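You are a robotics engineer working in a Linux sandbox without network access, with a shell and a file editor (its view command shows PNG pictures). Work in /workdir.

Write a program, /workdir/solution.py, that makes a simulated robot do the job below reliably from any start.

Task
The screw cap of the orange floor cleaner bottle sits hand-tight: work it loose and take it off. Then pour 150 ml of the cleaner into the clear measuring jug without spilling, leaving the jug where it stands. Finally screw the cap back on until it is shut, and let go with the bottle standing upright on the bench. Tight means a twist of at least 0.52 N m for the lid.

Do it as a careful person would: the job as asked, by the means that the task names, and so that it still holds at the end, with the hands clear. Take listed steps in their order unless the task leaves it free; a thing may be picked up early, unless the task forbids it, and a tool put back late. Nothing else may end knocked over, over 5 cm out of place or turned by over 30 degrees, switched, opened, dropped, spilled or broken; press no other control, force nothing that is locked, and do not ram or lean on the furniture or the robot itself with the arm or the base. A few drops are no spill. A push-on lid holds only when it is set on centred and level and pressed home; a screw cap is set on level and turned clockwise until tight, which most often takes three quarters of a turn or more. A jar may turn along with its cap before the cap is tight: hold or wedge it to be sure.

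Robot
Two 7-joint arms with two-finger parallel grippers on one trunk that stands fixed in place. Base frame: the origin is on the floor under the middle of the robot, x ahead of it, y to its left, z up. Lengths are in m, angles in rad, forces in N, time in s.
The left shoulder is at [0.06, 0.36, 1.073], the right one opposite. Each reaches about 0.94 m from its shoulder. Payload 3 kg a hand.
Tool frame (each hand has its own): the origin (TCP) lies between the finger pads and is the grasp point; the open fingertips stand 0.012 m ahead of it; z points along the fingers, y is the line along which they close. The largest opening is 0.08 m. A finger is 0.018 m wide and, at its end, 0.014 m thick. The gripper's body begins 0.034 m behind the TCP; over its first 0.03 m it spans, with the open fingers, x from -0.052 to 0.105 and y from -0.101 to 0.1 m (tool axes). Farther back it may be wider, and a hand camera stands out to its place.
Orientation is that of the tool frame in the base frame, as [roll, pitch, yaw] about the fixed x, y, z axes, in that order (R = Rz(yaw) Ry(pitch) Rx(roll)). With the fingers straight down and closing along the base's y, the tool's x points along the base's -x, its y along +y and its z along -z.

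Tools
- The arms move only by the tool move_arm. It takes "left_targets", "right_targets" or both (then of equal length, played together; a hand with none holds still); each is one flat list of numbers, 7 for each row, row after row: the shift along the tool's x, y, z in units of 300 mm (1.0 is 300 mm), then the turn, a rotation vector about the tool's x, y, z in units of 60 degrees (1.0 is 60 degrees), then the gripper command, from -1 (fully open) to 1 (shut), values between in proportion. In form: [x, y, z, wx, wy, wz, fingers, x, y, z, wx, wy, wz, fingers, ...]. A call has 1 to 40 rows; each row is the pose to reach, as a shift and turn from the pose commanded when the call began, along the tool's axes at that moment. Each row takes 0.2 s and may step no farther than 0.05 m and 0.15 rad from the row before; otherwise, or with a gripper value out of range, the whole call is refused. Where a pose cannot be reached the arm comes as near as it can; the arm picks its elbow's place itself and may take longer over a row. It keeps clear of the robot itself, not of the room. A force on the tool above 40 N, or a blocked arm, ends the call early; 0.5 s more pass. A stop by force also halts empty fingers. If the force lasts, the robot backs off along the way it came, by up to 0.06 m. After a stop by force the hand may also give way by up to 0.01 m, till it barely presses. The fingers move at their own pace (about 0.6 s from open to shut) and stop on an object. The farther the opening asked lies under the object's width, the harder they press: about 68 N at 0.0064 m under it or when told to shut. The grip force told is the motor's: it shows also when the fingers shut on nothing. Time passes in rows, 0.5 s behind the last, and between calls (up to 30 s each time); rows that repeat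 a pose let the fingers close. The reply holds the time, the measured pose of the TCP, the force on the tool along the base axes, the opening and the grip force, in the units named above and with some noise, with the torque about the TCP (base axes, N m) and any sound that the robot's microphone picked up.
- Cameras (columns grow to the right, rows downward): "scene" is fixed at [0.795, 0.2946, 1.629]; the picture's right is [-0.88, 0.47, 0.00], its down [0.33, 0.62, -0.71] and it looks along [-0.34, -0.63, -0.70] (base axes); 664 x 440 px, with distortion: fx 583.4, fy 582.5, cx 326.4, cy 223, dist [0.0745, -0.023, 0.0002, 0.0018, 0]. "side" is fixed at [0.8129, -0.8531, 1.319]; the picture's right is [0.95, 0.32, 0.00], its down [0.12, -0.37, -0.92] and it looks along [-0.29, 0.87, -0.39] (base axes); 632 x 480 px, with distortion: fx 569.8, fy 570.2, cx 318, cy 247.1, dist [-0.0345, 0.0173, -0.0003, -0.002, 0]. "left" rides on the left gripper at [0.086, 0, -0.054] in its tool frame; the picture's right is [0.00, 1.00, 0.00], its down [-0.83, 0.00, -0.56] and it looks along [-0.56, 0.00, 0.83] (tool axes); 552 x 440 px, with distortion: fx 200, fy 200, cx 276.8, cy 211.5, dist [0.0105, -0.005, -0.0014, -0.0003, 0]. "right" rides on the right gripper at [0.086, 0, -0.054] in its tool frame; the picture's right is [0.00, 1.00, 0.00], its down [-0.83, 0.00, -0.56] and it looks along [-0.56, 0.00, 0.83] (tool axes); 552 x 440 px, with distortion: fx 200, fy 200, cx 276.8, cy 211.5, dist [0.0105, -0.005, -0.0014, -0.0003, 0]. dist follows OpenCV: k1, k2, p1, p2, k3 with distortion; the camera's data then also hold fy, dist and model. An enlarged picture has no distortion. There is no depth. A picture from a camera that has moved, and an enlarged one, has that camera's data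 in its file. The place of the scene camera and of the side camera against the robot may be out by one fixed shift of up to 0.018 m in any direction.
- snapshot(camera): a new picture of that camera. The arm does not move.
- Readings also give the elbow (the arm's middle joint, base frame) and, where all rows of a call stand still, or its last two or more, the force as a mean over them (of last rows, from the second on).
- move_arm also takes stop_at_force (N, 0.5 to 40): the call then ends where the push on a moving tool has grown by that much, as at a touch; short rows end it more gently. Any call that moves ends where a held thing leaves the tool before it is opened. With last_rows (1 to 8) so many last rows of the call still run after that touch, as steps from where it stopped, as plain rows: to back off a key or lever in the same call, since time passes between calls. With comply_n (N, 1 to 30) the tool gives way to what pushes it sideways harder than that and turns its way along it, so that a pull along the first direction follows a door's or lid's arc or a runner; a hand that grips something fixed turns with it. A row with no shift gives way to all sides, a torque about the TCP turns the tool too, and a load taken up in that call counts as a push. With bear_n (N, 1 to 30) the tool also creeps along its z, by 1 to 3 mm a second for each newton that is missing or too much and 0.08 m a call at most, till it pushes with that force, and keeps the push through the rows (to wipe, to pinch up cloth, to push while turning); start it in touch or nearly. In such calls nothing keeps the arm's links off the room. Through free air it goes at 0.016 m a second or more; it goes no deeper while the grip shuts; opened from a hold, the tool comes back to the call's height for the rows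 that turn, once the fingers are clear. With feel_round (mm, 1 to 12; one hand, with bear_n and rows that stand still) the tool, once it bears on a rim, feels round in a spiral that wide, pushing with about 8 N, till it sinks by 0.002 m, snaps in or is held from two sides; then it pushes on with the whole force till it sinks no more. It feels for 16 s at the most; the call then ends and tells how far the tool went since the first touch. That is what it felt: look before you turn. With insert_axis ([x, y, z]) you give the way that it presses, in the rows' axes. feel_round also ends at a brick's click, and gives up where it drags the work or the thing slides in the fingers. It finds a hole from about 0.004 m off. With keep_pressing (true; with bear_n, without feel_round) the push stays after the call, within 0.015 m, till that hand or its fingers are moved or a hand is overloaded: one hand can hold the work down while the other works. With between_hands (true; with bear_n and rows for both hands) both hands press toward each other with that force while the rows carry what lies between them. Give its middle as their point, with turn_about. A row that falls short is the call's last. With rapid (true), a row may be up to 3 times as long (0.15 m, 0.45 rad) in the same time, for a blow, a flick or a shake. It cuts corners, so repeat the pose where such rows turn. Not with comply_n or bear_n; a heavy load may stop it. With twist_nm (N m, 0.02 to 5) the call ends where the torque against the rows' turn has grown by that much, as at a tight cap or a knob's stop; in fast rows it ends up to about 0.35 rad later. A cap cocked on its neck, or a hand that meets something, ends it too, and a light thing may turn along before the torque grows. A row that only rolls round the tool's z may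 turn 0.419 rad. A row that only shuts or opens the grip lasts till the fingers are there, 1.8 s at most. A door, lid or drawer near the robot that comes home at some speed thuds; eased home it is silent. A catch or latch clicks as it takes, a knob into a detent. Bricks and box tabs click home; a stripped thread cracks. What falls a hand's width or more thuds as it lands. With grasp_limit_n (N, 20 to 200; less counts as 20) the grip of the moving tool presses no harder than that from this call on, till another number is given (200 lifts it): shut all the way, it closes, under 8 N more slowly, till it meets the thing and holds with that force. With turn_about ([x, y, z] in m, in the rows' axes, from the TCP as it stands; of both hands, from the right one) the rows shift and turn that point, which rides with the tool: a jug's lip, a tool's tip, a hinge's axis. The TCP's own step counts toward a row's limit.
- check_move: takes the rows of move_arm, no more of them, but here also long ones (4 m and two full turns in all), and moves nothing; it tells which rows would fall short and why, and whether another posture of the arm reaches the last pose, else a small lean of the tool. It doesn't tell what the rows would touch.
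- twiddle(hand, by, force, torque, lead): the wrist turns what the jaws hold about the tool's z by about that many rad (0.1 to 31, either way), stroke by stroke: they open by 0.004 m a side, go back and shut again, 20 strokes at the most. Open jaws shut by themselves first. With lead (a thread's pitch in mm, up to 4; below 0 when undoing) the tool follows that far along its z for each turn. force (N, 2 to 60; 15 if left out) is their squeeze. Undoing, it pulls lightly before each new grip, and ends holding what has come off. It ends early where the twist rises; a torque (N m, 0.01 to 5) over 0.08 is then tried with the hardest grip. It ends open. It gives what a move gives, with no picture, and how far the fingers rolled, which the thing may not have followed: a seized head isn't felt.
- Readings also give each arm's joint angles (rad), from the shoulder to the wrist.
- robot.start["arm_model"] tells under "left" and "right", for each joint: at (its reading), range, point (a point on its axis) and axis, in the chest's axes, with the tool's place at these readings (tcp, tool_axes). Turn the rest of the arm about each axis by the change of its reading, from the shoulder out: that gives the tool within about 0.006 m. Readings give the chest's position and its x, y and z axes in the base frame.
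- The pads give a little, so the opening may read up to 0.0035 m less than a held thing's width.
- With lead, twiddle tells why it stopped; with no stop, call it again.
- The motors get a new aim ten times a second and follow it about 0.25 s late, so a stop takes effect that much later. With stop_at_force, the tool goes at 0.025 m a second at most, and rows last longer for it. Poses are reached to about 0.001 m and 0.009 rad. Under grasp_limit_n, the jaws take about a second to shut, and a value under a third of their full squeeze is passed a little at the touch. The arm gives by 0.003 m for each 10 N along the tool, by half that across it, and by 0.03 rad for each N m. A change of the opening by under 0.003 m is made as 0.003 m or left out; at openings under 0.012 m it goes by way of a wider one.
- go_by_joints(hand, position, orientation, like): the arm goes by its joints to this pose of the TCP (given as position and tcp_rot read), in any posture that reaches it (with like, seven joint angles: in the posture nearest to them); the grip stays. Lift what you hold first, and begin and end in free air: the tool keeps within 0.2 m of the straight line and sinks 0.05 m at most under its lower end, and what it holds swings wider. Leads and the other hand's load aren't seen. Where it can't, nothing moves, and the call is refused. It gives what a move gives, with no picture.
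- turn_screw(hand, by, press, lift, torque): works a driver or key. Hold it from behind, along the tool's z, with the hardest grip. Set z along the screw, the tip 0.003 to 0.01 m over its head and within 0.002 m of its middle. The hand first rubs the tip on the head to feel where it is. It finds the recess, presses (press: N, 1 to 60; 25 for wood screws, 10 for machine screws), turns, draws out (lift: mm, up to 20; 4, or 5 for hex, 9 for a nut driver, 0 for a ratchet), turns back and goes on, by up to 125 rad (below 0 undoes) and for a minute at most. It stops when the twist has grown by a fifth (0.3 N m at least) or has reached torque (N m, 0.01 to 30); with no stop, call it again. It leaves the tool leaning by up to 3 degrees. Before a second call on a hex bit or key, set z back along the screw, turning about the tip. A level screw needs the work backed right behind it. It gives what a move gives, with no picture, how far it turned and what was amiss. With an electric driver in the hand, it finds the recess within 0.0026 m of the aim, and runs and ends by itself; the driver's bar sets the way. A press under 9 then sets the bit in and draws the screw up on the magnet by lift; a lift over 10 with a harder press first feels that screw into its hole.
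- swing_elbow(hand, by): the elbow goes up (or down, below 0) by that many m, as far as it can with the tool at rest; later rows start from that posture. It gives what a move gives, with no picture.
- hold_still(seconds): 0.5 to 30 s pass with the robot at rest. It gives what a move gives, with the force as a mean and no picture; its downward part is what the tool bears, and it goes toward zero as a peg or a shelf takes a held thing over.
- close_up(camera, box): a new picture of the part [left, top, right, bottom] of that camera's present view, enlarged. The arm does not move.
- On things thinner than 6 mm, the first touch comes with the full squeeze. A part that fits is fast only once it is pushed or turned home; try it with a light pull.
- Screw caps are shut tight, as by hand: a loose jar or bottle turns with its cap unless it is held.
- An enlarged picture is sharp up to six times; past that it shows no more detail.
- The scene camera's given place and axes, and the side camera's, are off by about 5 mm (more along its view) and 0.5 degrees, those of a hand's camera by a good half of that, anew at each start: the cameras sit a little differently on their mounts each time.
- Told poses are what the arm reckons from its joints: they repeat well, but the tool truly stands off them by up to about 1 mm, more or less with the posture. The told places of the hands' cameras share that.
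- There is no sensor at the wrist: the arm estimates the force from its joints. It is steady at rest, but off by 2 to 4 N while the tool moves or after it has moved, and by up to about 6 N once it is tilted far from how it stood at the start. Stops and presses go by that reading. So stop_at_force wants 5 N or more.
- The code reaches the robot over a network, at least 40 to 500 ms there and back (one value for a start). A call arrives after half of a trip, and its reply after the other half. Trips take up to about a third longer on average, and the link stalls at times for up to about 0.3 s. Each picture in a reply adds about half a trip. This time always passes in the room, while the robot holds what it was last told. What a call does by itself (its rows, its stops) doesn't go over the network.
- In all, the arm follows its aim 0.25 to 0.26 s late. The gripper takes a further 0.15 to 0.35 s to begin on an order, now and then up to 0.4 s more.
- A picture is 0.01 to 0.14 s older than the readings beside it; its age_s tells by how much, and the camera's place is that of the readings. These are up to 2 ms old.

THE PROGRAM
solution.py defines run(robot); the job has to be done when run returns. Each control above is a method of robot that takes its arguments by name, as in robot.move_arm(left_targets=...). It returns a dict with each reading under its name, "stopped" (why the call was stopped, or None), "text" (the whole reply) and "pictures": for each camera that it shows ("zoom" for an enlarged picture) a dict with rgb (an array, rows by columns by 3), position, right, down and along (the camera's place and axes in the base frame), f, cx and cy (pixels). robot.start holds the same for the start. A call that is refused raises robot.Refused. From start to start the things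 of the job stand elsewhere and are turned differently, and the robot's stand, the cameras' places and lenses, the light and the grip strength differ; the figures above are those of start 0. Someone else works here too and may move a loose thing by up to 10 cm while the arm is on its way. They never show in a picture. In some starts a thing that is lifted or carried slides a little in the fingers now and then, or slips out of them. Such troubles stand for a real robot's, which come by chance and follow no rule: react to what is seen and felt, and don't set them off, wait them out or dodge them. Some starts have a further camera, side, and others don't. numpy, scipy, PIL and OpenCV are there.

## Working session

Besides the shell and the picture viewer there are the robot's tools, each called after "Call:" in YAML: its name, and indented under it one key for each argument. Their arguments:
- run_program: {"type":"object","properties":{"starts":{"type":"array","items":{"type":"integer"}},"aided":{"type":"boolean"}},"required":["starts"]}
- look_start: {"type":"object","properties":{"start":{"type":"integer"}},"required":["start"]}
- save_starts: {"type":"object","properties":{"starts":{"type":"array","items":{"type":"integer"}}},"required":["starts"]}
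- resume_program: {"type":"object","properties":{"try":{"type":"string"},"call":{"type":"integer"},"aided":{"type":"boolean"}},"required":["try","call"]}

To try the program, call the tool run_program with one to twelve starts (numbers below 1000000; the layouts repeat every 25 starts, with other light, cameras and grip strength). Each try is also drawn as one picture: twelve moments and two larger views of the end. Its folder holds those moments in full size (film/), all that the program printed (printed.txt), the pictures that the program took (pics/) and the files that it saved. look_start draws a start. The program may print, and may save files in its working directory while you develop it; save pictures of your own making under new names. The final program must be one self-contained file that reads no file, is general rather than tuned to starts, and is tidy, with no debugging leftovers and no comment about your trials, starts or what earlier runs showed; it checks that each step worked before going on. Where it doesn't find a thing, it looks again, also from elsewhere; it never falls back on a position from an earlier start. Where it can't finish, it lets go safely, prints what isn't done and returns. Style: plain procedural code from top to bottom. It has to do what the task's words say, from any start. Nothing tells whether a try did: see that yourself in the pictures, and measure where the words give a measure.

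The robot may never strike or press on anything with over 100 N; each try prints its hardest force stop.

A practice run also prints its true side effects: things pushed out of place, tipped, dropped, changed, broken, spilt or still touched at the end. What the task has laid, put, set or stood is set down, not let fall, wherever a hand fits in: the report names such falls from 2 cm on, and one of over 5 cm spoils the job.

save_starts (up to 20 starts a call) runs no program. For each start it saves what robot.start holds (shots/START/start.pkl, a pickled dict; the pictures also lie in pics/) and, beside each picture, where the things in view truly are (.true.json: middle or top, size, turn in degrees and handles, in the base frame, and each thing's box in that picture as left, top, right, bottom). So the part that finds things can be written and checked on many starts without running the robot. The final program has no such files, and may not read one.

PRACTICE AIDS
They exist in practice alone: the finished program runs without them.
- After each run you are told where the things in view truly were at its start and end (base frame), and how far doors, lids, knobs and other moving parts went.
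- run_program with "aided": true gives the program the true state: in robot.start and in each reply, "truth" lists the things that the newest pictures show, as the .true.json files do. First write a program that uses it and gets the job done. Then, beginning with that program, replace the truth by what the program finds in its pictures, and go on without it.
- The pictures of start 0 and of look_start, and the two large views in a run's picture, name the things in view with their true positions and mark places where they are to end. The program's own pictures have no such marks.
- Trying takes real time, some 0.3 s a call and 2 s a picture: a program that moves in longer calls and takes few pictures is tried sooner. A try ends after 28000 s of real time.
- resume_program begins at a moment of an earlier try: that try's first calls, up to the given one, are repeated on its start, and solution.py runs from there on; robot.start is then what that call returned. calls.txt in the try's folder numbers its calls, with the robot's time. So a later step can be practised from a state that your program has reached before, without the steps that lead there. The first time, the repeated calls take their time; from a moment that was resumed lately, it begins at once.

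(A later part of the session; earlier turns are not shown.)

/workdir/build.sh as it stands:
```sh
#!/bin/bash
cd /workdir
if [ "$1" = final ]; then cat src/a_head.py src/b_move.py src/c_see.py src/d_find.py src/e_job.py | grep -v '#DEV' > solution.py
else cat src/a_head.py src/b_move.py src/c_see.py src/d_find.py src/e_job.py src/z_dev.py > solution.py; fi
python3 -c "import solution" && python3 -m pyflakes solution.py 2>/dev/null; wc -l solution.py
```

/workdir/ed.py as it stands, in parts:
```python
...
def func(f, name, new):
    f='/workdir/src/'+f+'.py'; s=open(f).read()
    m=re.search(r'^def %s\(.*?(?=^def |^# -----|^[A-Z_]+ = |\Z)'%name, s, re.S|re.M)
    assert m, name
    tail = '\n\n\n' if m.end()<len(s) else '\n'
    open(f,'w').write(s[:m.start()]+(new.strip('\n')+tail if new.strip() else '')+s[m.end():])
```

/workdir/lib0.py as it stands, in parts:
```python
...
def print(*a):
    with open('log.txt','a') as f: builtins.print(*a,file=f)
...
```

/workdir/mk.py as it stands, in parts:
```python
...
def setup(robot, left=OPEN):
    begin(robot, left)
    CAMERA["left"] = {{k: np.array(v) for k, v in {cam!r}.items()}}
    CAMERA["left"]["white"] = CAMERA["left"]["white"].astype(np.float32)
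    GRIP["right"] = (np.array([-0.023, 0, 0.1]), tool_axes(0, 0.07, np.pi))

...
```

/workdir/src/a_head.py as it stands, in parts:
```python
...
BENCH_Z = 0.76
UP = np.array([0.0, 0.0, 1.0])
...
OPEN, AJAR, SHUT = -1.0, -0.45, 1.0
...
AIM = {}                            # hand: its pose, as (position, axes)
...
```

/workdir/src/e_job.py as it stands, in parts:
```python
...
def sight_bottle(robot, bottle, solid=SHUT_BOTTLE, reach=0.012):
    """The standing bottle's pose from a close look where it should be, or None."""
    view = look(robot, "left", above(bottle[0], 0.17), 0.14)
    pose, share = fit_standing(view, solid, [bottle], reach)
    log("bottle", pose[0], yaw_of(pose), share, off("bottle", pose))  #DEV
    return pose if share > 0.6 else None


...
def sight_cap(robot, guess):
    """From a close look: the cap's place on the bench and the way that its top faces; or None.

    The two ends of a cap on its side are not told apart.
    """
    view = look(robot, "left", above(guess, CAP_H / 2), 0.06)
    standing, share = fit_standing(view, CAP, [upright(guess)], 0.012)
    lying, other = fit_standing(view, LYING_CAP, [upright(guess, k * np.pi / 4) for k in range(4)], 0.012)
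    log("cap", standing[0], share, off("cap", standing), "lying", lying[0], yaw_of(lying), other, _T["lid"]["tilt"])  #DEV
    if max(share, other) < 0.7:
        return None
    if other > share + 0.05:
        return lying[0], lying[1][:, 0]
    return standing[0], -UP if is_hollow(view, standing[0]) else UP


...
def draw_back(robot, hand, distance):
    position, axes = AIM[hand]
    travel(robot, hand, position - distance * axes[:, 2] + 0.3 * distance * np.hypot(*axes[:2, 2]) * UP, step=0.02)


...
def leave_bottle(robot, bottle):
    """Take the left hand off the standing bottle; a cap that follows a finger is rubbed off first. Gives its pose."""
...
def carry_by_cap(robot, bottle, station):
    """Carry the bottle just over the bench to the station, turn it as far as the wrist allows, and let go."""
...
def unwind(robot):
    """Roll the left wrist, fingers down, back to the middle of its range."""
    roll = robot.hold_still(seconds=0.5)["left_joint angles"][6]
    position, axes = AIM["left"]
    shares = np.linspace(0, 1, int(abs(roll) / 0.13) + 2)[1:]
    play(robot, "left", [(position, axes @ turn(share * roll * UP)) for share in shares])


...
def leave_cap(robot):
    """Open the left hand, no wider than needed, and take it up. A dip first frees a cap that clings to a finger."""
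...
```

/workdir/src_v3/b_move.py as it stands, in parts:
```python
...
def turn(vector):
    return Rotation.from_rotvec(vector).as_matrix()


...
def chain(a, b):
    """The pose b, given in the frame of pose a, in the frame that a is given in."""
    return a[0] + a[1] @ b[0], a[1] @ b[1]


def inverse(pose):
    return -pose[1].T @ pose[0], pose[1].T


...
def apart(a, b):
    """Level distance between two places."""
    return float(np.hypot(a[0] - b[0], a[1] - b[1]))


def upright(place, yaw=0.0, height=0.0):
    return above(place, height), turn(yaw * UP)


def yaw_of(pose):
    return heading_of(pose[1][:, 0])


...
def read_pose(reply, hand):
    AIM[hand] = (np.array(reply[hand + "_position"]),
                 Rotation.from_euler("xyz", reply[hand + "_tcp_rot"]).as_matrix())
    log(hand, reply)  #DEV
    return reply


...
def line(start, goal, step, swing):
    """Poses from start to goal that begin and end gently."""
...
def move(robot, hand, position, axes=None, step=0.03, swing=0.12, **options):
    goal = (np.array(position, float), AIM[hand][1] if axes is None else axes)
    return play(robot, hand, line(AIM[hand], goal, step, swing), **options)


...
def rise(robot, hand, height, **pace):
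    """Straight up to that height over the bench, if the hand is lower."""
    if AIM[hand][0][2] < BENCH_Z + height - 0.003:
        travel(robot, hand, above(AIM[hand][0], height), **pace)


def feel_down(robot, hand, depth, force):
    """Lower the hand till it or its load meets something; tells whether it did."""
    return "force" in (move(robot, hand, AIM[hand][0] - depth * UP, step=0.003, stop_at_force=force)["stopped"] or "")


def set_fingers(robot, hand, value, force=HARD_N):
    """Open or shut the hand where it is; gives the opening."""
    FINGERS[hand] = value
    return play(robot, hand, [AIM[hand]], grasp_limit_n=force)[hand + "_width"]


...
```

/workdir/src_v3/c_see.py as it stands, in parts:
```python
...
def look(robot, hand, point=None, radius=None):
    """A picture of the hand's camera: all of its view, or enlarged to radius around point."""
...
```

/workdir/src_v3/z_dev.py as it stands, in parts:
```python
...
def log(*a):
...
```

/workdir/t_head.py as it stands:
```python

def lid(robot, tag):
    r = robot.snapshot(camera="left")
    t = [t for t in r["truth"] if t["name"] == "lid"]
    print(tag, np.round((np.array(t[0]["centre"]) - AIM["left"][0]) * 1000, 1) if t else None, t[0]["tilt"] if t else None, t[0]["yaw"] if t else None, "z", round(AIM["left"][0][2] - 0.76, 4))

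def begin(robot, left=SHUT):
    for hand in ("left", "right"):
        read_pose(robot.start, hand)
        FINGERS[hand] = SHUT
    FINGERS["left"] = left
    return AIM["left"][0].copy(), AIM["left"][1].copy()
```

```bash
cd /workdir; grep -n -B6 -A8 "ODD dip" runs/043_start91/log.txt | cut -c1-230; grep -c "ODD wipe" runs/04*/log.txt runs/039*/log.txt| grep -v ":0"; ls runs/043_start85 runs/043_start85/pics | head -40; tail -40 runs/043_start85/calls.txt | cut -c1-150
```

```text
318-L t=463 p=[0.6878, 0.1088, 1.0464] F=[-1.7, -2.1, -1.4] Tz=-0.16 w=0.0800 q=[0.1, 0.4, 0.3, 1.6, -0.2, 1.2, -0.1] 
319-L t=465 p=[0.6871, 0.1086, 1.0054] F=[-0.6, -1.9, 0.3] Tz=-0.01 w=0.0800 q=[0.1, 0.5, 0.4, 1.6, -0.2, 1.1, -0.1] 
320-L t=496 p=[0.6861, 0.1075, 1.0035] F=[-4.4, -3.2, -0.7] Tz=-0.19 w=0.0592 q=[0.1, 0.5, 0.4, 1.6, -0.2, 1.1, -0.7] the twist at the wrist rose to the torque asked for EXTRA {'fingers rolled': 4.433, 'strokes': 4}
321-L t=497 p=[0.6861, 0.1075, 1.0035] F=[-4.4, -3.1, -0.7] Tz=-0.19 w=0.0592 q=[0.1, 0.5, 0.4, 1.6, -0.2, 1.1, -0.7] 
322-L t=499 p=[0.6867, 0.1066, 1.0026] F=[-5.1, -3.0, 14.6] Tz=-0.16 w=0.0592 q=[0.1, 0.5, 0.4, 1.7, -0.2, 1.0, -0.7] 
323-L t=501 p=[0.6858, 0.1086, 1.0048] F=[-1.5, -2.6, -2.4] Tz=-0.15 w=0.0594 q=[0.1, 0.5, 0.4, 1.6, -0.2, 1.1, -0.7] stopped in row 8 (left hand): the force on the tool changed by as much as was asked; the commanded pose now li
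324:# 115 ODD dip
325-L t=503 p=[0.6888, 0.107, 1.0027] F=[-3.8, 1.0, 14.0] Tz=-0.16 w=0.0593 q=[0.1, 0.5, 0.4, 1.6, -0.2, 1.0, -0.7] 
326-L t=505 p=[0.6858, 0.1082, 1.0176] F=[-0.9, -1.1, -3.3] Tz=-0.21 w=0.0595 q=[0.1, 0.5, 0.4, 1.6, -0.2, 1.1, -0.7] 
327-L t=508 p=[0.6851, 0.1083, 1.0704] F=[0.6, -2.6, -2.8] Tz=-0.14 w=0.0595 q=[0.1, 0.4, 0.4, 1.5, -0.2, 1.2, -0.7] 
328-L t=509 p=[0.6852, 0.1083, 1.0703] F=[0.6, -2.5, -2.7] Tz=-0.14 w=0.0800 q=[0.1, 0.4, 0.4, 1.5, -0.2, 1.2, -0.7] 
329-L t=512 p=[0.6854, 0.108, 1.0706] F=[-0.6, -1.0, -2.7] Tz=-0.08 w=0.0800 q=[0.1, 0.4, 0.3, 1.5, -0.1, 1.2, -0.0] 
330-R t=513 p=[0.673, 0.1092, 0.8632] F=[-2.5, -0.8, 0.8] Tz=0.21 w=0.0796 q=[0.6, 0.9, 0.2, 1.7, -2.4, 1.2, -0.5] 
331-R t=515 p=[0.673, 0.1091, 0.863] F=[-2.6, -1.0, 0.6] Tz=0.23 w=0.0599 q=[0.6, 0.9, 0.2, 1.7, -2.4, 1.2, -0.5] 
332-L t=519 p=[0.6879, 0.1092, 1.0705] F=[-0.6, -1.2, -2.4] Tz=-0.08 w=0.0800 q=[0.3, 0.4, 0.1, 1.5, -0.0, 1.2, 1.6] 
runs/042_start55/log.txt:1
runs/043_start85:
calls.txt
film
film.png
log.txt
p001_survey.pkl
p002_find_jug.pkl
p003_sight_jug.pkl
p004_find_bottle.pkl
p005_find_bottle.pkl
p006_sight_bottle.pkl
p007_sight_bottle.pkl
p008_sight_bottle.pkl
p009_sight_bottle.pkl
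p010_sight_bottle.pkl
p011_sight_bottle.pkl
p012_sight_bottle.pkl
p013_sight_bottle.pkl
p014_look_from_both_sides.pkl
p015_look_from_both_sides.pkl
p016_study_cap.pkl
p017_sight_bottle.pkl
p018_sight_bottle.pkl
p019_sight_grip.pkl
p020_sight_grip.pkl
p021_sight_grip.pkl
p022_sight_jug.pkl
p023_sight_grip.pkl
p024_sight_jug.pkl
p025_jug_picture.pkl
p026_sight_jug.pkl
p027_sight_grip.pkl
p028_jug_picture.pkl
p029_sight_jug.pkl
p030_sight_grip.pkl
p031_jug_picture.pkl
p032_sight_jug.pkl
p033_sight_grip.pkl
p034_jug_picture.pkl
p035_sight_jug.pkl
275 372.0 s move_arm
276 372.1 s close_up
277 373.8 s move_arm
278 374.6 s move_arm
279 378.4 s move_arm
280 379.6 s move_arm
281 381.1 s move_arm
282 384.5 s move_arm
283 386.5 s move_arm
284 387.5 s move_arm
285 388.6 s hold_still
286 389.4 s move_arm
287 394.0 s move_arm
288 394.1 s close_up
289 400.4 s move_arm
290 400.5 s close_up
291 402.6 s move_arm
292 405.2 s move_arm
293 435.6 s twiddle
294 436.5 s move_arm
295 437.9 s move_arm
296 440.1 s move_arm
297 442.2 s move_arm
298 444.0 s move_arm
299 446.2 s move_arm
300 448.1 s move_arm
301 450.7 s move_arm
302 451.9 s move_arm
303 453.0 s hold_still
304 454.8 s move_arm
305 456.0 s move_arm
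306 457.7 s move_arm
307 462.4 s move_arm
308 462.5 s close_up
309 468.8 s move_arm
310 468.9 s close_up
311 470.2 s move_arm
312 472.8 s move_arm
313 472.9 s close_up
314 474.6 s move_arm
```

```bash
cd /workdir; cat ed.py mk.py; grep twiddle runs/043_start91/calls.txt runs/040_start50/calls.txt; cat > /tmp/e.py <<'E'
from ed import *
func('e_job','leave_cap','''def leave_cap(robot):
    """Open the left hand, no wider than needed, and take it up. Ever firmer dips free a cap that clings to a finger."""
    position = AIM["left"][0]
    set_fingers(robot, "left", AJAR)
    for force in (18, 25, 32, 38, 38) if position[2] > BENCH_Z + 0.2 else ():
        move(robot, "left", position - 0.011 * UP, step=0.004, stop_at_force=force)
        if not move(robot, "left", position + 0.025 * UP, step=0.004, stop_at_force=force - 6)["stopped"]:
            break
        log("ODD dip")  #DEV
    rise(robot, "left", 0.31, step=0.01)
    set_fingers(robot, "left", OPEN)
    unwind(robot)
''')
func('e_job','leave_bottle','''def leave_bottle(robot, bottle):
    """Take the left hand off the standing bottle; a cap that follows a finger is rubbed off first. Gives its pose."""
    position, axes = AIM["left"]
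    set_fingers(robot, "left", OPEN)
    for _ in range(5):
        seen = sight_bottle(robot, bottle, reach=0.02)
        if seen is not None and (abs((seen[0] - position) @ axes[:, 1]) < 0.018 or apart(seen[0], position) > 0.035):
            break
        log("ODD rub")  #DEV
        feel_down(robot, "left", AIM["left"][0][2] - position[2] + 0.008, 25)
        move(robot, "left", position + 0.01 * UP, step=0.005)
    draw_back(robot, "left", 0.08)
    return seen or bottle
''')
func('e_job','carry_by_cap','''def carry_by_cap(robot, bottle, station):
    """Carry the bottle just over the bench to the station, turn it as far as the wrist allows, and let go.

    The way goes in short legs, and ends early where the hand no longer bears the bottle's weight.
    """
    turnable = np.pi if AIM["left"][1][2, 2] < -0.99 else 0.4
    yaw = yaw_of(bottle)
    corners = [upright(bottle[0], yaw, 0.013), upright([bottle[0][0], max(bottle[0][1], station[1])], yaw, 0.013),
               upright(station, yaw, 0.013), upright(station, yaw - np.clip(yaw, -turnable, turnable), 0.013)]
    grip = chain(inverse(bottle), AIM["left"])
    unladen = robot.hold_still(seconds=0.5)["left_contact_force"][2]
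    for goal in [pose for start, end in zip([bottle] + corners, corners) for pose in line(start, end, 0.04, 0.9)]:
        reply = move(robot, "left", *chain(goal, grip), step=0.015)
        if reply["stopped"] or reply["left_contact_force"][2] > unladen - 1.5:
            log("ODD drag")  #DEV
            break
    if not reply["stopped"]:
        feel_down(robot, "left", 0.018, 6)
    bottle = chain(AIM["left"], inverse(grip))
    return leave_bottle(robot, upright(bottle[0], yaw_of(bottle)))
''')
E
python3 /tmp/e.py 2>&1 || PYTHONPATH=. python3 /tmp/e.py; ./build.sh
```

```text
import re
def sub(f, old, new, n=1):
    f='/workdir/src/'+f+'.py'; s=open(f).read()
    assert s.count(old)>=1, (f, old)
    assert n!=1 or s.count(old)==1, (f, old, s.count(old))
    open(f,'w').write(s.replace(old,new))
def func(f, name, new):
    f='/workdir/src/'+f+'.py'; s=open(f).read()
    m=re.search(r'^def %s\(.*?(?=^def |^# -----|^[A-Z_]+ = |\Z)'%name, s, re.S|re.M)
    assert m, name
    tail = '\n\n\n' if m.end()<len(s) else '\n'
    open(f,'w').write(s[:m.start()]+(new.strip('\n')+tail if new.strip() else '')+s[m.end():])
# usage: mk.py run picN bodyfile : dev build + state of that run embedded + test run
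import sys,glob,data,subprocess,numpy as np,re
run,n,body=sys.argv[1],int(sys.argv[2]),sys.argv[3]
subprocess.run(['./build.sh'])
d=data.load(glob.glob(f'runs/{run}/p{n:03d}_*.pkl')[0])
cam={k:(np.asarray(v).tolist()) for k,v in d['camera'].items()}
s=open('t_head.py').read()+f'''
def setup(robot, left=OPEN):
    begin(robot, left)
    CAMERA["left"] = {{k: np.array(v) for k, v in {cam!r}.items()}}
    CAMERA["left"]["white"] = CAMERA["left"]["white"].astype(np.float32)
    GRIP["right"] = (np.array([-0.023, 0, 0.1]), tool_axes(0, 0.07, np.pi))

'''+open(body).read()
open('solution.py','a').write(s)
runs/043_start91/calls.txt:111 173.6 s twiddle
runs/043_start91/calls.txt:344 496.5 s twiddle
runs/040_start50/calls.txt:66 122.9 s twiddle
runs/040_start50/calls.txt:313 520.9 s twiddle
1275 solution.py
```

```bash
cd /workdir; sed -i 's/> unladen - 1.5:/> unladen - 1:/' src/e_job.py; cat t_head.py; cat > /tmp/body.py <<'E'
def run(robot):
    setup(robot, AJAR)
    leave_cap(robot)
    read_pose(robot.hold_still(seconds=0.5), "right")
    print(open("log.txt").read())
E
python3 mk.py 043_start85 100 /tmp/body.py
```

```text
def lid(robot, tag):
    r = robot.snapshot(camera="left")
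    t = [t for t in r["truth"] if t["name"] == "lid"]
    print(tag, np.round((np.array(t[0]["centre"]) - AIM["left"][0]) * 1000, 1) if t else None, t[0]["tilt"] if t else None, t[0]["yaw"] if t else None, "z", round(AIM["left"][0][2] - 0.76, 4))

def begin(robot, left=SHUT):
    for hand in ("left", "right"):
        read_pose(robot.start, hand)
        FINGERS[hand] = SHUT
    FINGERS["left"] = left
    return AIM["left"][0].copy(), AIM["left"][1].copy()
1275 solution.py
```

Call:
resume_program:
  try: "043_start85"
  call: 293
  aided: true

```text
start 85: the program ran to its end; ended at 453 s after 11 calls; force stops 0; side effects: floor cleaner is still touched; picture: runs/044_start85/film.png
truly, at the start (base frame, m): floor cleaner bottle middle [0.697, 0.105, 0.884], turned -105.0 degrees; measuring jug middle [0.763, -0.276, 0.832], turned 123.0 degrees; lid middle [0.697, 0.105, 0.999], turned -105.0 degrees; returned shampoo flip lid middle [0.915, 0.385, 0.945], turned to -0.0 degrees (shut 0.0, open 150.0)
truly, at the end (base frame, m): floor cleaner bottle middle [0.688, 0.099, 0.889], turned -178.0 degrees; measuring jug middle [0.763, -0.276, 0.832], turned 123.0 degrees; lid middle [0.683, 0.097, 1.005], turned 91.0 degrees; hand scanner middle [0.99, 0.14, 0.844], turned 90.0 degrees; returned shampoo bottle middle [0.915, 0.385, 0.85], turned -90.0 degrees; returned shampoo flip lid middle [0.915, 0.385, 0.945], turned to -0.0 degrees (shut 0.0, open 150.0); shampoo bottle middle [1.053, -0.03, 0.784], turned -90.0 degrees; shampoo bottle middle [1.061, -0.111, 0.784], turned -87.0 degrees
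truly, parts that move: returned shampoo flip lid turns from 0 (shut) to 150 (open) degrees: -0 at the start, -0 to -0 on the way, -0 at the end; print key slides from 0 (shut) to 2 (open) mm: -0 at the start, -0 to -0 on the way, -0 at the end; printer lid turns from 0 (shut) to 105 (open) degrees: -0 at the start, -0 to -0 on the way, -0 at the end; blue shampoo flip lid turns from 0 (shut) to 150 (open) degrees: -0 at the start, -0 to -0 on the way, -0 at the end; pink shampoo flip lid turns from 0 (shut) to 150 (open) degrees: -0 at the start, -0 to -0 on the way, -0 at the end
L t=436 p=[0.6898, 0.102, 1.0034] F=[2.4, 0.4, 1.5] Tz=-0.23 w=0.0595 q=[0.1, 0.5, 0.4, 1.6, -0.2, 1.1, -0.7] the twist at the wrist rose to the torque asked for EXTRA {'fingers rolled': 4.451, 'strokes': 4}
R t=436 p=[0.6731, 0.0994, 0.8621] F=[-1.7, -2.3, 1.4] Tz=0.40 w=0.0595 q=[0.6, 0.9, 0.2, 1.7, -2.4, 1.2, -0.5] the twist at the wrist rose to the torque asked for EXTRA {'fingers rolled': 4.451, 'strokes': 4}
L t=436 p=[0.6898, 0.102, 1.0034] F=[2.5, 0.3, 1.5] Tz=-0.23 w=0.0595 q=[0.1, 0.5, 0.4, 1.6, -0.2, 1.1, -0.7] 
L t=438 p=[0.6902, 0.101, 1.0033] F=[0.3, -0.5, 1.8] Tz=0.02 w=0.0595 q=[0.1, 0.5, 0.4, 1.6, -0.2, 1.1, -0.7] stopped in row 5 (left hand): the force on the tool changed by as much as was asked; the commanded pose now li
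L t=440 p=[0.6891, 0.1012, 1.0064] F=[0.0, 0.0, -2.3] Tz=-0.04 w=0.0597 q=[0.1, 0.5, 0.4, 1.6, -0.2, 1.1, -0.7] stopped in row 6 (left hand): the force on the tool changed by as much as was asked; the commanded pose now li
# 0 ODD dip
L t=442 p=[0.6903, 0.1, 1.003] F=[-3.1, 0.0, 19.5] Tz=0.07 w=0.0570 q=[0.1, 0.5, 0.4, 1.6, -0.2, 1.1, -0.7] 
L t=445 p=[0.6891, 0.1026, 1.0137] F=[0.1, -2.0, -13.2] Tz=-0.10 w=0.0569 q=[0.1, 0.5, 0.4, 1.6, -0.2, 1.1, -0.7] 
L t=448 p=[0.6893, 0.1034, 1.0743] F=[0.0, -0.6, -0.2] Tz=-0.03 w=0.0569 q=[0.1, 0.4, 0.4, 1.5, -0.2, 1.2, -0.7] 
L t=448 p=[0.6892, 0.1025, 1.0697] F=[0.3, 0.0, 0.9] Tz=-0.01 w=0.0569 q=[0.1, 0.4, 0.4, 1.5, -0.2, 1.2, -0.7] 
L t=449 p=[0.6892, 0.1025, 1.0698] F=[0.2, 0.0, 1.2] Tz=-0.07 w=0.0798 q=[0.1, 0.4, 0.4, 1.5, -0.2, 1.2, -0.7] 
L t=452 p=[0.6898, 0.103, 1.0702] F=[-0.4, -2.0, 0.2] Tz=-0.05 w=0.0798 q=[0.1, 0.4, 0.3, 1.5, -0.1, 1.2, -0.0] 
R t=453 p=[0.6735, 0.0996, 0.8655] F=[-0.2, -2.6, -7.3] Tz=0.54 w=0.0595 q=[0.6, 0.9, 0.2, 1.7, -2.4, 1.2, -0.5]
```

```bash
cd /workdir; cat > /tmp/body.py <<'E'
def probe(robot, tag):
    p = AIM["left"][0].copy()
    r = move(robot, "left", p + 0.012 * UP, step=0.004, stop_at_force=8)
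    print(tag, r["stopped"] and "STUCK", r["left_position"], r["left_contact_force"], r["left_width"])
    move(robot, "left", p, step=0.004, stop_at_force=8)
def run(robot):
    setup(robot, AJAR)
    look(robot, "left", AIM["left"][0], 0.05); lid(robot, "a")
    probe(robot, "first")
    set_fingers(robot, "left", SHUT, 20)
    look(robot, "left", AIM["left"][0], 0.05); lid(robot, "b")
    set_fingers(robot, "left", AJAR)
    look(robot, "left", AIM["left"][0], 0.05); lid(robot, "c")
    probe(robot, "regrip")
    move(robot, "left", AIM["left"][0], AIM["left"][1] @ turn(0.3 * UP), swing=0.06, twist_nm=0.5)
    look(robot, "left", AIM["left"][0], 0.05); lid(robot, "d")
    probe(robot, "roll")
    set_fingers(robot, "left", OPEN)
    look(robot, "left", AIM["left"][0], 0.05); lid(robot, "e")
    probe(robot, "open")
    print(open("log.txt").read())
E
python3 mk.py 043_start85 100 /tmp/body.py
```

```text
1275 solution.py
```

Call:
resume_program:
  try: "043_start85"
  call: 293
  aided: true

```text
start 85: the program ran to its end; ended at 456 s after 22 calls; force stops 0; side effects: floor cleaner is still touched; picture: runs/045_start85/film.png
truly, at the start (base frame, m): floor cleaner bottle middle [0.697, 0.105, 0.884], turned -105.0 degrees; measuring jug middle [0.763, -0.276, 0.832], turned 123.0 degrees; lid middle [0.697, 0.105, 0.999], turned -105.0 degrees; returned shampoo flip lid middle [0.915, 0.385, 0.945], turned to -0.0 degrees (shut 0.0, open 150.0)
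truly, at the end (base frame, m): floor cleaner bottle middle [0.688, 0.1, 0.889], turned -178.0 degrees; measuring jug middle [0.763, -0.276, 0.832], turned 123.0 degrees; lid middle [0.682, 0.097, 1.004], turned 92.0 degrees; hand scanner middle [0.99, 0.14, 0.844], turned 90.0 degrees; returned shampoo flip lid middle [0.915, 0.385, 0.945], turned to -0.0 degrees (shut 0.0, open 150.0); returned shampoo bottle middle [0.915, 0.385, 0.85], turned -90.0 degrees; shampoo bottle middle [1.053, -0.03, 0.784], turned -90.0 degrees; shampoo bottle middle [1.061, -0.111, 0.784], turned -87.0 degrees
truly, parts that move: returned shampoo flip lid turns from 0 (shut) to 150 (open) degrees: -0 at the start, -0 to -0 on the way, -0 at the end
a [-8.8 -4.  -2.4] 4 92.0 z 0.2434
first STUCK [0.6893, 0.1016, 1.0034] [0.9, -0.8, -0.3] 0.0595
b [-0.1 -0.1 -3.4] 1 91.0 z 0.2444
c [-9.  -4.2 -2.7] 3 92.0 z 0.2437
regrip STUCK [0.6897, 0.1014, 1.0068] [0.7, 0.5, -1.3] 0.0578
d [-8.4 -3.2  0.2] 4 92.0 z 0.2438
roll None [0.6906, 0.1002, 1.0163] [-1.2, -0.1, -1.3] 0.0579
e [-7.8 -3.6  1. ] 4 92.0 z 0.243
open None [0.6903, 0.1006, 1.0153] [-0.2, -1.5, -1.3] 0.08
L t=436 p=[0.6898, 0.102, 1.0034] F=[2.4, 0.4, 1.5] Tz=-0.23 w=0.0595 q=[0.1, 0.5, 0.4, 1.6, -0.2, 1.1, -0.7] the twist at the wrist rose to the torque asked for EXTRA {'fingers rolled': 4.451, 'strokes': 4}
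R t=436 p=[0.6731, 0.0994, 0.8621] F=[-1.7, -2.3, 1.4] Tz=0.40 w=0.0595 q=[0.6, 0.9, 0.2, 1.7, -2.4, 1.2, -0.5] the twist at the wrist rose to the torque asked for EXTRA {'fingers rolled': 4.451, 'strokes': 4}
L t=437 p=[0.6893, 0.1016, 1.0034] F=[0.9, -0.8, -0.3] Tz=-0.19 w=0.0595 q=[0.1, 0.5, 0.4, 1.6, -0.2, 1.1, -0.7] stopped in row 4 (left hand): the force on the tool changed by as much as was asked; the commanded pose now li
L t=438 p=[0.6898, 0.1006, 1.0034] F=[0.1, 0.3, 0.5] Tz=-0.09 w=0.0595 q=[0.1, 0.5, 0.4, 1.6, -0.2, 1.1, -0.7] 
L t=441 p=[0.6891, 0.1001, 1.0044] F=[-2.2, -1.9, 0.4] Tz=0.09 w=0.0389 q=[0.1, 0.5, 0.4, 1.6, -0.2, 1.1, -0.7] 
L t=442 p=[0.69, 0.1012, 1.0037] F=[0.9, 1.7, 0.1] Tz=0.08 w=0.0578 q=[0.1, 0.5, 0.4, 1.6, -0.2, 1.1, -0.7] 
L t=444 p=[0.6897, 0.1014, 1.0068] F=[0.7, 0.5, -1.3] Tz=-0.15 w=0.0578 q=[0.1, 0.5, 0.4, 1.6, -0.2, 1.1, -0.7] stopped in row 5 (left hand): the force on the tool changed by as much as was asked; the commanded pose now li
L t=445 p=[0.6901, 0.1009, 1.0057] F=[-0.7, 1.1, 3.4] Tz=0.00 w=0.0579 q=[0.1, 0.5, 0.4, 1.6, -0.2, 1.1, -0.7] 
L t=448 p=[0.6904, 0.1002, 1.0038] F=[-0.3, -0.4, 0.0] Tz=-0.03 w=0.0579 q=[0.0, 0.5, 0.4, 1.6, -0.2, 1.1, -1.0] 
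L t=450 p=[0.6906, 0.1002, 1.0163] F=[-1.2, -0.1, -1.3] Tz=0.06 w=0.0579 q=[0.0, 0.5, 0.4, 1.6, -0.2, 1.1, -1.0] 
L t=451 p=[0.6898, 0.1005, 1.0031] F=[-0.3, 0.1, 1.5] Tz=-0.07 w=0.0579 q=[0.0, 0.5, 0.4, 1.6, -0.2, 1.1, -1.0] 
L t=452 p=[0.6898, 0.1006, 1.003] F=[-0.3, 0.1, 1.5] Tz=-0.06 w=0.0800 q=[0.0, 0.5, 0.4, 1.6, -0.2, 1.1, -1.0] 
L t=454 p=[0.6903, 0.1006, 1.0153] F=[-0.2, -1.5, -1.3] Tz=-0.17 w=0.0800 q=[0.0, 0.5, 0.4, 1.6, -0.2, 1.1, -1.0] 
L t=456 p=[0.6897, 0.1009, 1.0028] F=[0.3, -1.1, 1.3] Tz=-0.03 w=0.0800 q=[0.0, 0.5, 0.4, 1.6, -0.2, 1.1, -1.0]
```

```bash
cd /workdir; cat > /tmp/e.py <<'E'
from ed import *
func('e_job','leave_cap','''def leave_cap(robot):
    """Open the left hand, no wider than needed, and take it up. Turns and dips free a cap that clings to a finger."""
    position = AIM["left"][0]
    set_fingers(robot, "left", AJAR)
    for force in (10, 18, 26, 32) if position[2] > BENCH_Z + 0.2 else ():
        move(robot, "left", AIM["left"][0], AIM["left"][1] @ turn(0.3 * UP), swing=0.06, twist_nm=0.5)
        if not move(robot, "left", position + 0.025 * UP, step=0.004, stop_at_force=force)["stopped"]:
            break
        log("ODD dip")  #DEV
        move(robot, "left", position - 0.011 * UP, step=0.004, stop_at_force=force + 6)
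    rise(robot, "left", 0.31, step=0.01)
    set_fingers(robot, "left", OPEN)
    unwind(robot)
''')
E
PYTHONPATH=. python3 /tmp/e.py; cat > /tmp/body.py <<'E'
def run(robot):
    setup(robot, AJAR)
    leave_cap(robot)
    read_pose(robot.hold_still(seconds=0.5), "right")
    print(open("log.txt").read())
E
python3 mk.py 043_start85 100 /tmp/body.py
```

```text
1276 solution.py
```

Call:
resume_program:
  try: "043_start85"
  call: 293
  aided: true

```text
start 85: the program ran to its end; ended at 450 s after 8 calls; force stops 0; side effects: floor cleaner is still touched; picture: runs/046_start85/film.png
truly, at the start (base frame, m): floor cleaner bottle middle [0.697, 0.105, 0.884], turned -105.0 degrees; measuring jug middle [0.763, -0.276, 0.832], turned 123.0 degrees; lid middle [0.697, 0.105, 0.999], turned -105.0 degrees; returned shampoo flip lid middle [0.915, 0.385, 0.945], turned to -0.0 degrees (shut 0.0, open 150.0)
truly, at the end (base frame, m): floor cleaner bottle middle [0.689, 0.101, 0.886], turned -178.0 degrees; measuring jug middle [0.763, -0.276, 0.832], turned 123.0 degrees; lid middle [0.683, 0.1, 1.001], turned 91.0 degrees; hand scanner middle [0.99, 0.14, 0.844], turned 90.0 degrees; returned shampoo bottle middle [0.915, 0.385, 0.85], turned -90.0 degrees; returned shampoo flip lid middle [0.915, 0.385, 0.945], turned to -0.0 degrees (shut 0.0, open 150.0); shampoo bottle middle [1.053, -0.03, 0.784], turned -90.0 degrees; shampoo bottle middle [1.061, -0.111, 0.784], turned -87.0 degrees
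truly, parts that move: returned shampoo flip lid turns from 0 (shut) to 150 (open) degrees: -0 at the start, -0 to -0 on the way, -0 at the end
L t=436 p=[0.6898, 0.102, 1.0034] F=[2.4, 0.4, 1.5] Tz=-0.23 w=0.0595 q=[0.1, 0.5, 0.4, 1.6, -0.2, 1.1, -0.7] the twist at the wrist rose to the torque asked for EXTRA {'fingers rolled': 4.451, 'strokes': 4}
R t=436 p=[0.6731, 0.0994, 0.8621] F=[-1.7, -2.3, 1.4] Tz=0.40 w=0.0595 q=[0.6, 0.9, 0.2, 1.7, -2.4, 1.2, -0.5] the twist at the wrist rose to the torque asked for EXTRA {'fingers rolled': 4.451, 'strokes': 4}
L t=436 p=[0.6898, 0.102, 1.0034] F=[2.5, 0.4, 1.4] Tz=-0.22 w=0.0595 q=[0.1, 0.5, 0.4, 1.6, -0.2, 1.1, -0.7] 
L t=439 p=[0.6894, 0.1003, 1.0028] F=[0.1, -0.7, 1.3] Tz=-0.08 w=0.0597 q=[0.0, 0.5, 0.4, 1.6, -0.2, 1.1, -0.9] 
L t=442 p=[0.6895, 0.1021, 1.0285] F=[-0.4, -0.2, -1.2] Tz=-0.08 w=0.0597 q=[0.0, 0.5, 0.4, 1.6, -0.2, 1.1, -1.0] 
L t=444 p=[0.689, 0.1016, 1.0698] F=[-0.4, -0.9, -0.5] Tz=-0.11 w=0.0597 q=[0.0, 0.4, 0.4, 1.5, -0.2, 1.2, -1.0] 
L t=445 p=[0.6894, 0.1025, 1.0699] F=[-0.4, -1.0, -0.4] Tz=-0.13 w=0.0796 q=[0.0, 0.4, 0.4, 1.5, -0.2, 1.2, -1.0] 
L t=448 p=[0.6891, 0.102, 1.07] F=[0.3, -0.6, 0.6] Tz=0.00 w=0.0796 q=[0.1, 0.4, 0.3, 1.5, -0.1, 1.2, -0.0] 
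R t=449 p=[0.6735, 0.1001, 0.8619] F=[0.8, -1.1, 1.9] Tz=0.54 w=0.0595 q=[0.6, 0.9, 0.2, 1.7, -2.4, 1.2, -0.5]
```

Call:
resume_program:
  try: "043_start91"
  call: 344
  aided: true

```text
start 91: the program ran to its end; ended at 510 s after 8 calls; force stops 0; side effects: floor cleaner is still touched; picture: runs/047_start91/film.png
truly, at the start (base frame, m): floor cleaner bottle middle [0.775, 0.03, 0.884], turned 159.0 degrees; measuring jug middle [0.836, -0.171, 0.832], turned 87.0 degrees; lid middle [0.775, 0.03, 0.999], turned 159.0 degrees
truly, at the end (base frame, m): floor cleaner bottle middle [0.688, 0.109, 0.885], turned -178.0 degrees; measuring jug middle [0.836, -0.171, 0.832], turned 87.0 degrees; lid middle [0.691, 0.11, 1.0], turned 89.0 degrees; hand scanner middle [0.99, 0.19, 0.844], turned 90.0 degrees; scanner trigger middle [0.992, 0.19, 0.866], slid to -0.0 (shut 0.0, open 0.005); shampoo bottle middle [1.053, 0.02, 0.784], turned -90.0 degrees; returned shampoo bottle middle [0.915, 0.435, 0.85], turned -90.0 degrees; returned shampoo flip lid middle [0.915, 0.435, 0.945], turned to -0.0 degrees (shut 0.0, open 150.0); shampoo bottle middle [1.061, -0.061, 0.784], turned -87.0 degrees
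truly, parts that move: scanner trigger slides from 0 (shut) to 5 (open) mm: -0 at the start, -0 to -0 on the way, -0 at the end; returned shampoo flip lid turns from 0 (shut) to 150 (open) degrees: -0 at the start, -0 to -0 on the way, -0 at the end; blue shampoo flip lid turns from 0 (shut) to 150 (open) degrees: -0 at the start, -0 to -0 on the way, -0 at the end; blue shampoo flip lid turns from 0 (shut) to 150 (open) degrees: -0 at the start, -0 to -0 on the way, -0 at the end; pink shampoo flip lid turns from 0 (shut) to 150 (open) degrees: 0 at the start, 0 to 0 on the way, 0 at the end; pink shampoo flip lid turns from 0 (shut) to 150 (open) degrees: -0 at the start, -0 to -0 on the way, -0 at the end; blue shampoo flip lid turns from 0 (shut) to 150 (open) degrees: 0 at the start, 0 to 0 on the way, 0 at the end; print key slides from 0 (shut) to 2 (open) mm: -0 at the start, -0 to -0 on the way, -0 at the end
L t=496 p=[0.686, 0.1076, 1.0035] F=[-4.4, -3.2, -0.7] Tz=-0.19 w=0.0592 q=[0.1, 0.5, 0.4, 1.6, -0.2, 1.1, -0.7] the twist at the wrist rose to the torque asked for EXTRA {'fingers rolled': 4.433, 'strokes': 4}
R t=496 p=[0.673, 0.1083, 0.8613] F=[1.6, 1.3, 2.8] Tz=0.17 w=0.0595 q=[0.6, 0.9, 0.2, 1.7, -2.4, 1.2, -0.5] the twist at the wrist rose to the torque asked for EXTRA {'fingers rolled': 4.433, 'strokes': 4}
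L t=497 p=[0.686, 0.1076, 1.0035] F=[-4.5, -3.1, -0.5] Tz=-0.20 w=0.0592 q=[0.1, 0.5, 0.4, 1.6, -0.2, 1.1, -0.7] 
L t=500 p=[0.6873, 0.109, 1.0033] F=[-0.8, -1.6, -2.0] Tz=-0.11 w=0.0595 q=[0.0, 0.5, 0.4, 1.6, -0.2, 1.1, -1.0] 
L t=502 p=[0.6855, 0.1074, 1.0281] F=[-1.2, 0.2, -2.7] Tz=-0.10 w=0.0595 q=[0.0, 0.5, 0.4, 1.6, -0.2, 1.1, -1.0] 
L t=504 p=[0.6856, 0.1069, 1.0698] F=[-1.7, -0.9, -3.0] Tz=-0.15 w=0.0595 q=[0.0, 0.4, 0.4, 1.5, -0.2, 1.2, -1.0] 
L t=505 p=[0.6863, 0.1073, 1.0699] F=[-1.2, -1.1, -3.2] Tz=-0.18 w=0.0800 q=[0.0, 0.4, 0.4, 1.5, -0.2, 1.2, -1.0] 
L t=509 p=[0.6856, 0.1074, 1.0697] F=[-1.3, -1.4, -2.0] Tz=-0.09 w=0.0800 q=[0.1, 0.4, 0.3, 1.5, -0.1, 1.2, -0.0] 
R t=510 p=[0.6717, 0.1082, 0.8604] F=[-2.0, -0.7, 4.7] Tz=0.08 w=0.0595 q=[0.6, 0.9, 0.2, 1.7, -2.4, 1.2, -0.5]
```

Call:
resume_program:
  try: "040_start50"
  call: 313
  aided: true

```text
start 50: the program ran to its end; ended at 536 s after 8 calls; force stops 0; side effects: floor cleaner is still touched; picture: runs/048_start50/film.png
truly, at the start (base frame, m): floor cleaner bottle middle [0.676, -0.081, 0.884], turned 177.0 degrees; measuring jug middle [0.711, -0.26, 0.832], turned 107.0 degrees; lid middle [0.676, -0.081, 0.999], turned 177.0 degrees
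truly, at the end (base frame, m): floor cleaner bottle middle [0.685, 0.099, 0.886], turned 179.0 degrees; measuring jug middle [0.711, -0.26, 0.832], turned 107.0 degrees; lid middle [0.679, 0.099, 1.001], turned 92.0 degrees; hand scanner middle [0.99, 0.09, 0.844], turned 90.0 degrees; scanner trigger middle [0.992, 0.09, 0.866], slid to -0.0 (shut 0.0, open 0.005); returned shampoo bottle middle [0.915, 0.335, 0.85], turned -90.0 degrees; returned shampoo flip lid middle [0.915, 0.335, 0.945], turned to -0.0 degrees (shut 0.0, open 150.0)
truly, parts that move: scanner trigger slides from 0 (shut) to 5 (open) mm: -0 at the start, -0 to -0 on the way, -0 at the end; returned shampoo flip lid turns from 0 (shut) to 150 (open) degrees: -0 at the start, -0 to -0 on the way, -0 at the end
L t=521 p=[0.6862, 0.0971, 1.0035] F=[2.5, -3.8, -1.6] Tz=0.05 w=0.0591 q=[-0.1, 0.5, 0.6, 1.6, -0.3, 1.1, -1.0] the twist at the wrist rose to the torque asked for EXTRA {'fingers rolled': 4.695, 'strokes': 4}
R t=521 p=[0.668, 0.101, 0.8624] F=[-2.7, 1.1, 8.5] Tz=0.30 w=0.0594 q=[0.6, 0.9, 0.2, 1.7, -2.3, 1.3, -0.6] the twist at the wrist rose to the torque asked for EXTRA {'fingers rolled': 4.695, 'strokes': 4}
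L t=522 p=[0.6862, 0.0971, 1.0035] F=[2.5, -3.8, -1.5] Tz=0.06 w=0.0591 q=[-0.1, 0.5, 0.6, 1.6, -0.3, 1.1, -1.0] 
L t=524 p=[0.6856, 0.0966, 1.0038] F=[0.3, -1.6, -1.0] Tz=-0.03 w=0.0594 q=[-0.1, 0.6, 0.7, 1.6, -0.4, 1.1, -1.3] 
L t=527 p=[0.686, 0.0975, 1.0283] F=[1.4, -0.8, -2.5] Tz=-0.12 w=0.0594 q=[-0.1, 0.5, 0.7, 1.6, -0.3, 1.2, -1.3] 
L t=529 p=[0.6861, 0.0978, 1.0698] F=[2.5, -1.3, -2.4] Tz=-0.13 w=0.0594 q=[-0.1, 0.5, 0.7, 1.5, -0.3, 1.3, -1.3] 
L t=530 p=[0.6861, 0.0978, 1.0698] F=[2.5, -1.3, -2.3] Tz=-0.14 w=0.0801 q=[-0.1, 0.5, 0.7, 1.5, -0.3, 1.3, -1.3] 
L t=534 p=[0.6858, 0.0978, 1.0694] F=[1.6, -1.2, -0.9] Tz=-0.02 w=0.0801 q=[0.0, 0.5, 0.5, 1.5, -0.2, 1.2, -0.1] 
R t=536 p=[0.6693, 0.0999, 0.8622] F=[0.0, -0.4, 8.6] Tz=0.22 w=0.0594 q=[0.6, 0.9, 0.2, 1.7, -2.3, 1.3, -0.6]
```

```bash
cd /workdir; sed -i 's/, other, _T\["lid"\]\["tilt"\])  #DEV/, other, _T.get("lid", {}).get("tilt"))  #DEV/' src/e_job.py; ./build.sh
```

```text
1276 solution.py
```

Call:
run_program:
  starts: [91,50,32,61,85,23]
  aided: true

```text
start 91: the program ran to its end; ended at 476 s after 320 calls; force stops 0; side effects: none; picture: runs/049_start91/film.png
truly, at the start (base frame, m): floor cleaner bottle middle [0.775, 0.03, 0.884], turned 159.0 degrees; measuring jug middle [0.836, -0.171, 0.832], turned 87.0 degrees; lid middle [0.775, 0.03, 0.999], turned 159.0 degrees
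truly, at the end (base frame, m): floor cleaner bottle middle [0.689, 0.11, 0.884], turned 180.0 degrees; measuring jug middle [0.836, -0.171, 0.832], turned 87.0 degrees; lid middle [0.689, 0.11, 0.999], turned 87.0 degrees; hand scanner middle [0.99, 0.19, 0.844], turned 90.0 degrees; scanner trigger middle [0.992, 0.19, 0.866], slid to -0.0 (shut 0.0, open 0.005)
truly, parts that move: scanner trigger slides from 0 (shut) to 5 (open) mm: -0 at the start, -0 to -0 on the way, -0 at the end; returned shampoo flip lid turns from 0 (shut) to 150 (open) degrees: -0 at the start, -0 to -0 on the way, -0 at the end; blue shampoo flip lid turns from 0 (shut) to 150 (open) degrees: -0 at the start, -0 to -0 on the way, -0 at the end; blue shampoo flip lid turns from 0 (shut) to 150 (open) degrees: -0 at the start, -0 to -0 on the way, -0 at the end; pink shampoo flip lid turns from 0 (shut) to 150 (open) degrees: 0 at the start, 0 to 0 on the way, 0 at the end; pink shampoo flip lid turns from 0 (shut) to 150 (open) degrees: -0 at the start, -0 to -0 on the way, -0 at the end; check scale tare button slides from 0 (shut) to 2 (open) mm: -0 at the start, -0 to -0 on the way, -0 at the end; blue shampoo flip lid turns from 0 (shut) to 150 (open) degrees: 0 at the start, 0 to 0 on the way, 0 at the end
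The jug holds 148 ml.
Done.

start 50: the program ran to its end; ended at 518 s after 308 calls; force stops 1, the hardest at 40 N; side effects: none; picture: runs/049_start50/film.png
truly, at the start (base frame, m): floor cleaner bottle middle [0.676, -0.081, 0.884], turned 177.0 degrees; measuring jug middle [0.711, -0.26, 0.832], turned 107.0 degrees; lid middle [0.676, -0.081, 0.999], turned 177.0 degrees
truly, at the end (base frame, m): floor cleaner bottle middle [0.683, 0.1, 0.884], turned 179.0 degrees; measuring jug middle [0.711, -0.26, 0.832], turned 107.0 degrees; lid middle [0.683, 0.1, 0.999], turned 73.0 degrees; returned shampoo flip lid middle [0.915, 0.335, 0.945], turned to -0.0 degrees (shut 0.0, open 150.0); hand scanner middle [0.99, 0.09, 0.844], turned 90.0 degrees; returned shampoo bottle middle [0.915, 0.335, 0.85], turned -90.0 degrees; scanner trigger middle [0.992, 0.09, 0.866], slid to -0.0 (shut 0.0, open 0.005)
truly, parts that move: returned shampoo flip lid turns from 0 (shut) to 150 (open) degrees: -0 at the start, -0 to -0 on the way, -0 at the end; scanner trigger slides from 0 (shut) to 5 (open) mm: -0 at the start, -0 to -0 on the way, -0 at the end; printer lid turns from 0 (shut) to 105 (open) degrees: -0 at the start, -0 to -0 on the way, -0 at the end; blue shampoo flip lid turns from 0 (shut) to 150 (open) degrees: -0 at the start, -0 to -0 on the way, -0 at the end; print key slides from 0 (shut) to 2 (open) mm: -0 at the start, -0 to -0 on the way, -0 at the end
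The jug holds 148 ml.
Done.

start 32: the program ran to its end; ended at 539 s after 317 calls; force stops 0; side effects: none; picture: runs/049_start32/film.png
truly, at the start (base frame, m): floor cleaner bottle middle [0.806, 0.156, 0.884], turned -170.0 degrees; measuring jug middle [0.743, -0.092, 0.832], turned -143.0 degrees; lid middle [0.806, 0.156, 0.999], turned -170.0 degrees
truly, at the end (base frame, m): floor cleaner bottle middle [0.691, 0.222, 0.884], turned -179.0 degrees; measuring jug middle [0.743, -0.092, 0.832], turned -143.0 degrees; lid middle [0.691, 0.222, 1.0], turned 92.0 degrees; returned shampoo flip lid middle [0.915, 0.385, 0.945], turned to -0.0 degrees (shut 0.0, open 150.0); returned shampoo bottle middle [0.915, 0.385, 0.85], turned -90.0 degrees; hand scanner middle [0.99, 0.14, 0.844], turned 90.0 degrees; scanner trigger middle [0.992, 0.14, 0.866], slid to -0.0 (shut 0.0, open 0.005)
truly, parts that move: returned shampoo flip lid turns from 0 (shut) to 150 (open) degrees: -0 at the start, -0 to -0 on the way, -0 at the end; scanner trigger slides from 0 (shut) to 5 (open) mm: -0 at the start, -0 to -0 on the way, -0 at the end; print key slides from 0 (shut) to 2 (open) mm: -0 at the start, -0 to -0 on the way, -0 at the end; pink shampoo flip lid turns from 0 (shut) to 150 (open) degrees: -0 at the start, -0 to -0 on the way, -0 at the end; printer power key slides from 0 (shut) to 2 (open) mm: -0 at the start, -0 to -0 on the way, -0 at the end; printer lid turns from 0 (shut) to 105 (open) degrees: -0 at the start, -0 to -0 on the way, -0 at the end; blue shampoo flip lid turns from 0 (shut) to 150 (open) degrees: -0 at the start, -0 to -0 on the way, -0 at the end
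The jug holds 150 ml.
Done.

start 61: the program ran to its end; ended at 594 s after 323 calls; force stops 0; side effects: none; picture: runs/049_start61/film.png
truly, at the start (base frame, m): floor cleaner bottle middle [0.641, 0.308, 0.884], turned -115.0 degrees; measuring jug middle [0.764, -0.008, 0.832], turned -60.0 degrees; lid middle [0.641, 0.308, 0.999], turned -115.0 degrees
truly, at the end (base frame, m): floor cleaner bottle middle [0.64, 0.231, 0.884], turned -179.0 degrees; measuring jug middle [0.764, -0.008, 0.832], turned -60.0 degrees; lid middle [0.64, 0.231, 1.0], turned -121.0 degrees; returned shampoo flip lid middle [0.865, 0.385, 0.945], turned to -0.0 degrees (shut 0.0, open 150.0); returned shampoo bottle middle [0.865, 0.385, 0.85], turned -90.0 degrees; hand scanner middle [0.94, 0.14, 0.844], turned 90.0 degrees; scanner trigger middle [0.942, 0.14, 0.866], slid to -0.0 (shut 0.0, open 0.005)
truly, parts that move: returned shampoo flip lid turns from 0 (shut) to 150 (open) degrees: -0 at the start, -0 to -0 on the way, -0 at the end; blue shampoo flip lid turns from 0 (shut) to 150 (open) degrees: -0 at the start, -0 to -0 on the way, -0 at the end; scanner trigger slides from 0 (shut) to 5 (open) mm: -0 at the start, -0 to -0 on the way, -0 at the end; print key slides from 0 (shut) to 2 (open) mm: -0 at the start, -0 to -0 on the way, -0 at the end; printer power key slides from 0 (shut) to 2 (open) mm: -0 at the start, -0 to -0 on the way, -0 at the end; printer lid turns from 0 (shut) to 105 (open) degrees: -0 at the start, -0 to -0 on the way, -0 at the end
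The jug holds 147 ml.
Done.

start 85: the program ran to its end; ended at 473 s after 311 calls; force stops 0; side effects: none; picture: runs/049_start85/film.png
truly, at the start (base frame, m): floor cleaner bottle middle [0.697, 0.105, 0.884], turned -105.0 degrees; measuring jug middle [0.763, -0.276, 0.832], turned 123.0 degrees; lid middle [0.697, 0.105, 0.999], turned -105.0 degrees; returned shampoo flip lid middle [0.915, 0.385, 0.945], turned to -0.0 degrees (shut 0.0, open 150.0)
truly, at the end (base frame, m): floor cleaner bottle middle [0.695, 0.1, 0.884], turned -179.0 degrees; measuring jug middle [0.763, -0.276, 0.832], turned 123.0 degrees; lid middle [0.695, 0.1, 0.999], turned 90.0 degrees; returned shampoo flip lid middle [0.915, 0.385, 0.945], turned to -0.0 degrees (shut 0.0, open 150.0); hand scanner middle [0.99, 0.14, 0.844], turned 90.0 degrees
truly, parts that move: returned shampoo flip lid turns from 0 (shut) to 150 (open) degrees: -0 at the start, -0 to -0 on the way, -0 at the end; print key slides from 0 (shut) to 2 (open) mm: -0 at the start, -0 to -0 on the way, -0 at the end; printer lid turns from 0 (shut) to 105 (open) degrees: -0 at the start, -0 to -0 on the way, -0 at the end; blue shampoo flip lid turns from 0 (shut) to 150 (open) degrees: -0 at the start, -0 to -0 on the way, -0 at the end; pink shampoo flip lid turns from 0 (shut) to 150 (open) degrees: -0 at the start, -0 to -0 on the way, -0 at the end
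The jug holds 150 ml.
Done.

start 23: the program ran to its end; ended at 550 s after 342 calls; force stops 0; side effects: none; picture: runs/049_start23/film.png
truly, at the start (base frame, m): floor cleaner bottle middle [0.828, 0.136, 0.884], turned 44.0 degrees; measuring jug middle [0.727, -0.283, 0.832], turned 59.0 degrees; lid middle [0.828, 0.136, 0.999], turned 44.0 degrees; returned shampoo flip lid middle [0.915, 0.385, 0.945], turned to -0.0 degrees (shut 0.0, open 150.0)
truly, at the end (base frame, m): floor cleaner bottle middle [0.69, 0.098, 0.884], turned 0.0 degrees; measuring jug middle [0.727, -0.283, 0.832], turned 59.0 degrees; lid middle [0.69, 0.098, 0.999], turned -90.0 degrees; hand scanner middle [0.99, 0.14, 0.844], turned 90.0 degrees; returned shampoo flip lid middle [0.915, 0.385, 0.945], turned to -0.0 degrees (shut 0.0, open 150.0); scanner trigger middle [0.992, 0.14, 0.866], slid to -0.0 (shut 0.0, open 0.005)
truly, parts that move: returned shampoo flip lid turns from 0 (shut) to 150 (open) degrees: -0 at the start, -0 to -0 on the way, -0 at the end; scanner trigger slides from 0 (shut) to 5 (open) mm: -0 at the start, -0 to -0 on the way, -0 at the end; pink shampoo flip lid turns from 0 (shut) to 150 (open) degrees: -0 at the start, -0 to -0 on the way, -0 at the end; printer lid turns from 0 (shut) to 105 (open) degrees: -0 at the start, -0 to -0 on the way, -0 at the end; blue shampoo flip lid turns from 0 (shut) to 150 (open) degrees: -0 at the start, -0 to -0 on the way, -0 at the end; print key slides from 0 (shut) to 2 (open) mm: -0 at the start, -0 to -0 on the way, -0 at the end
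The jug holds 150 ml.
Done.
```

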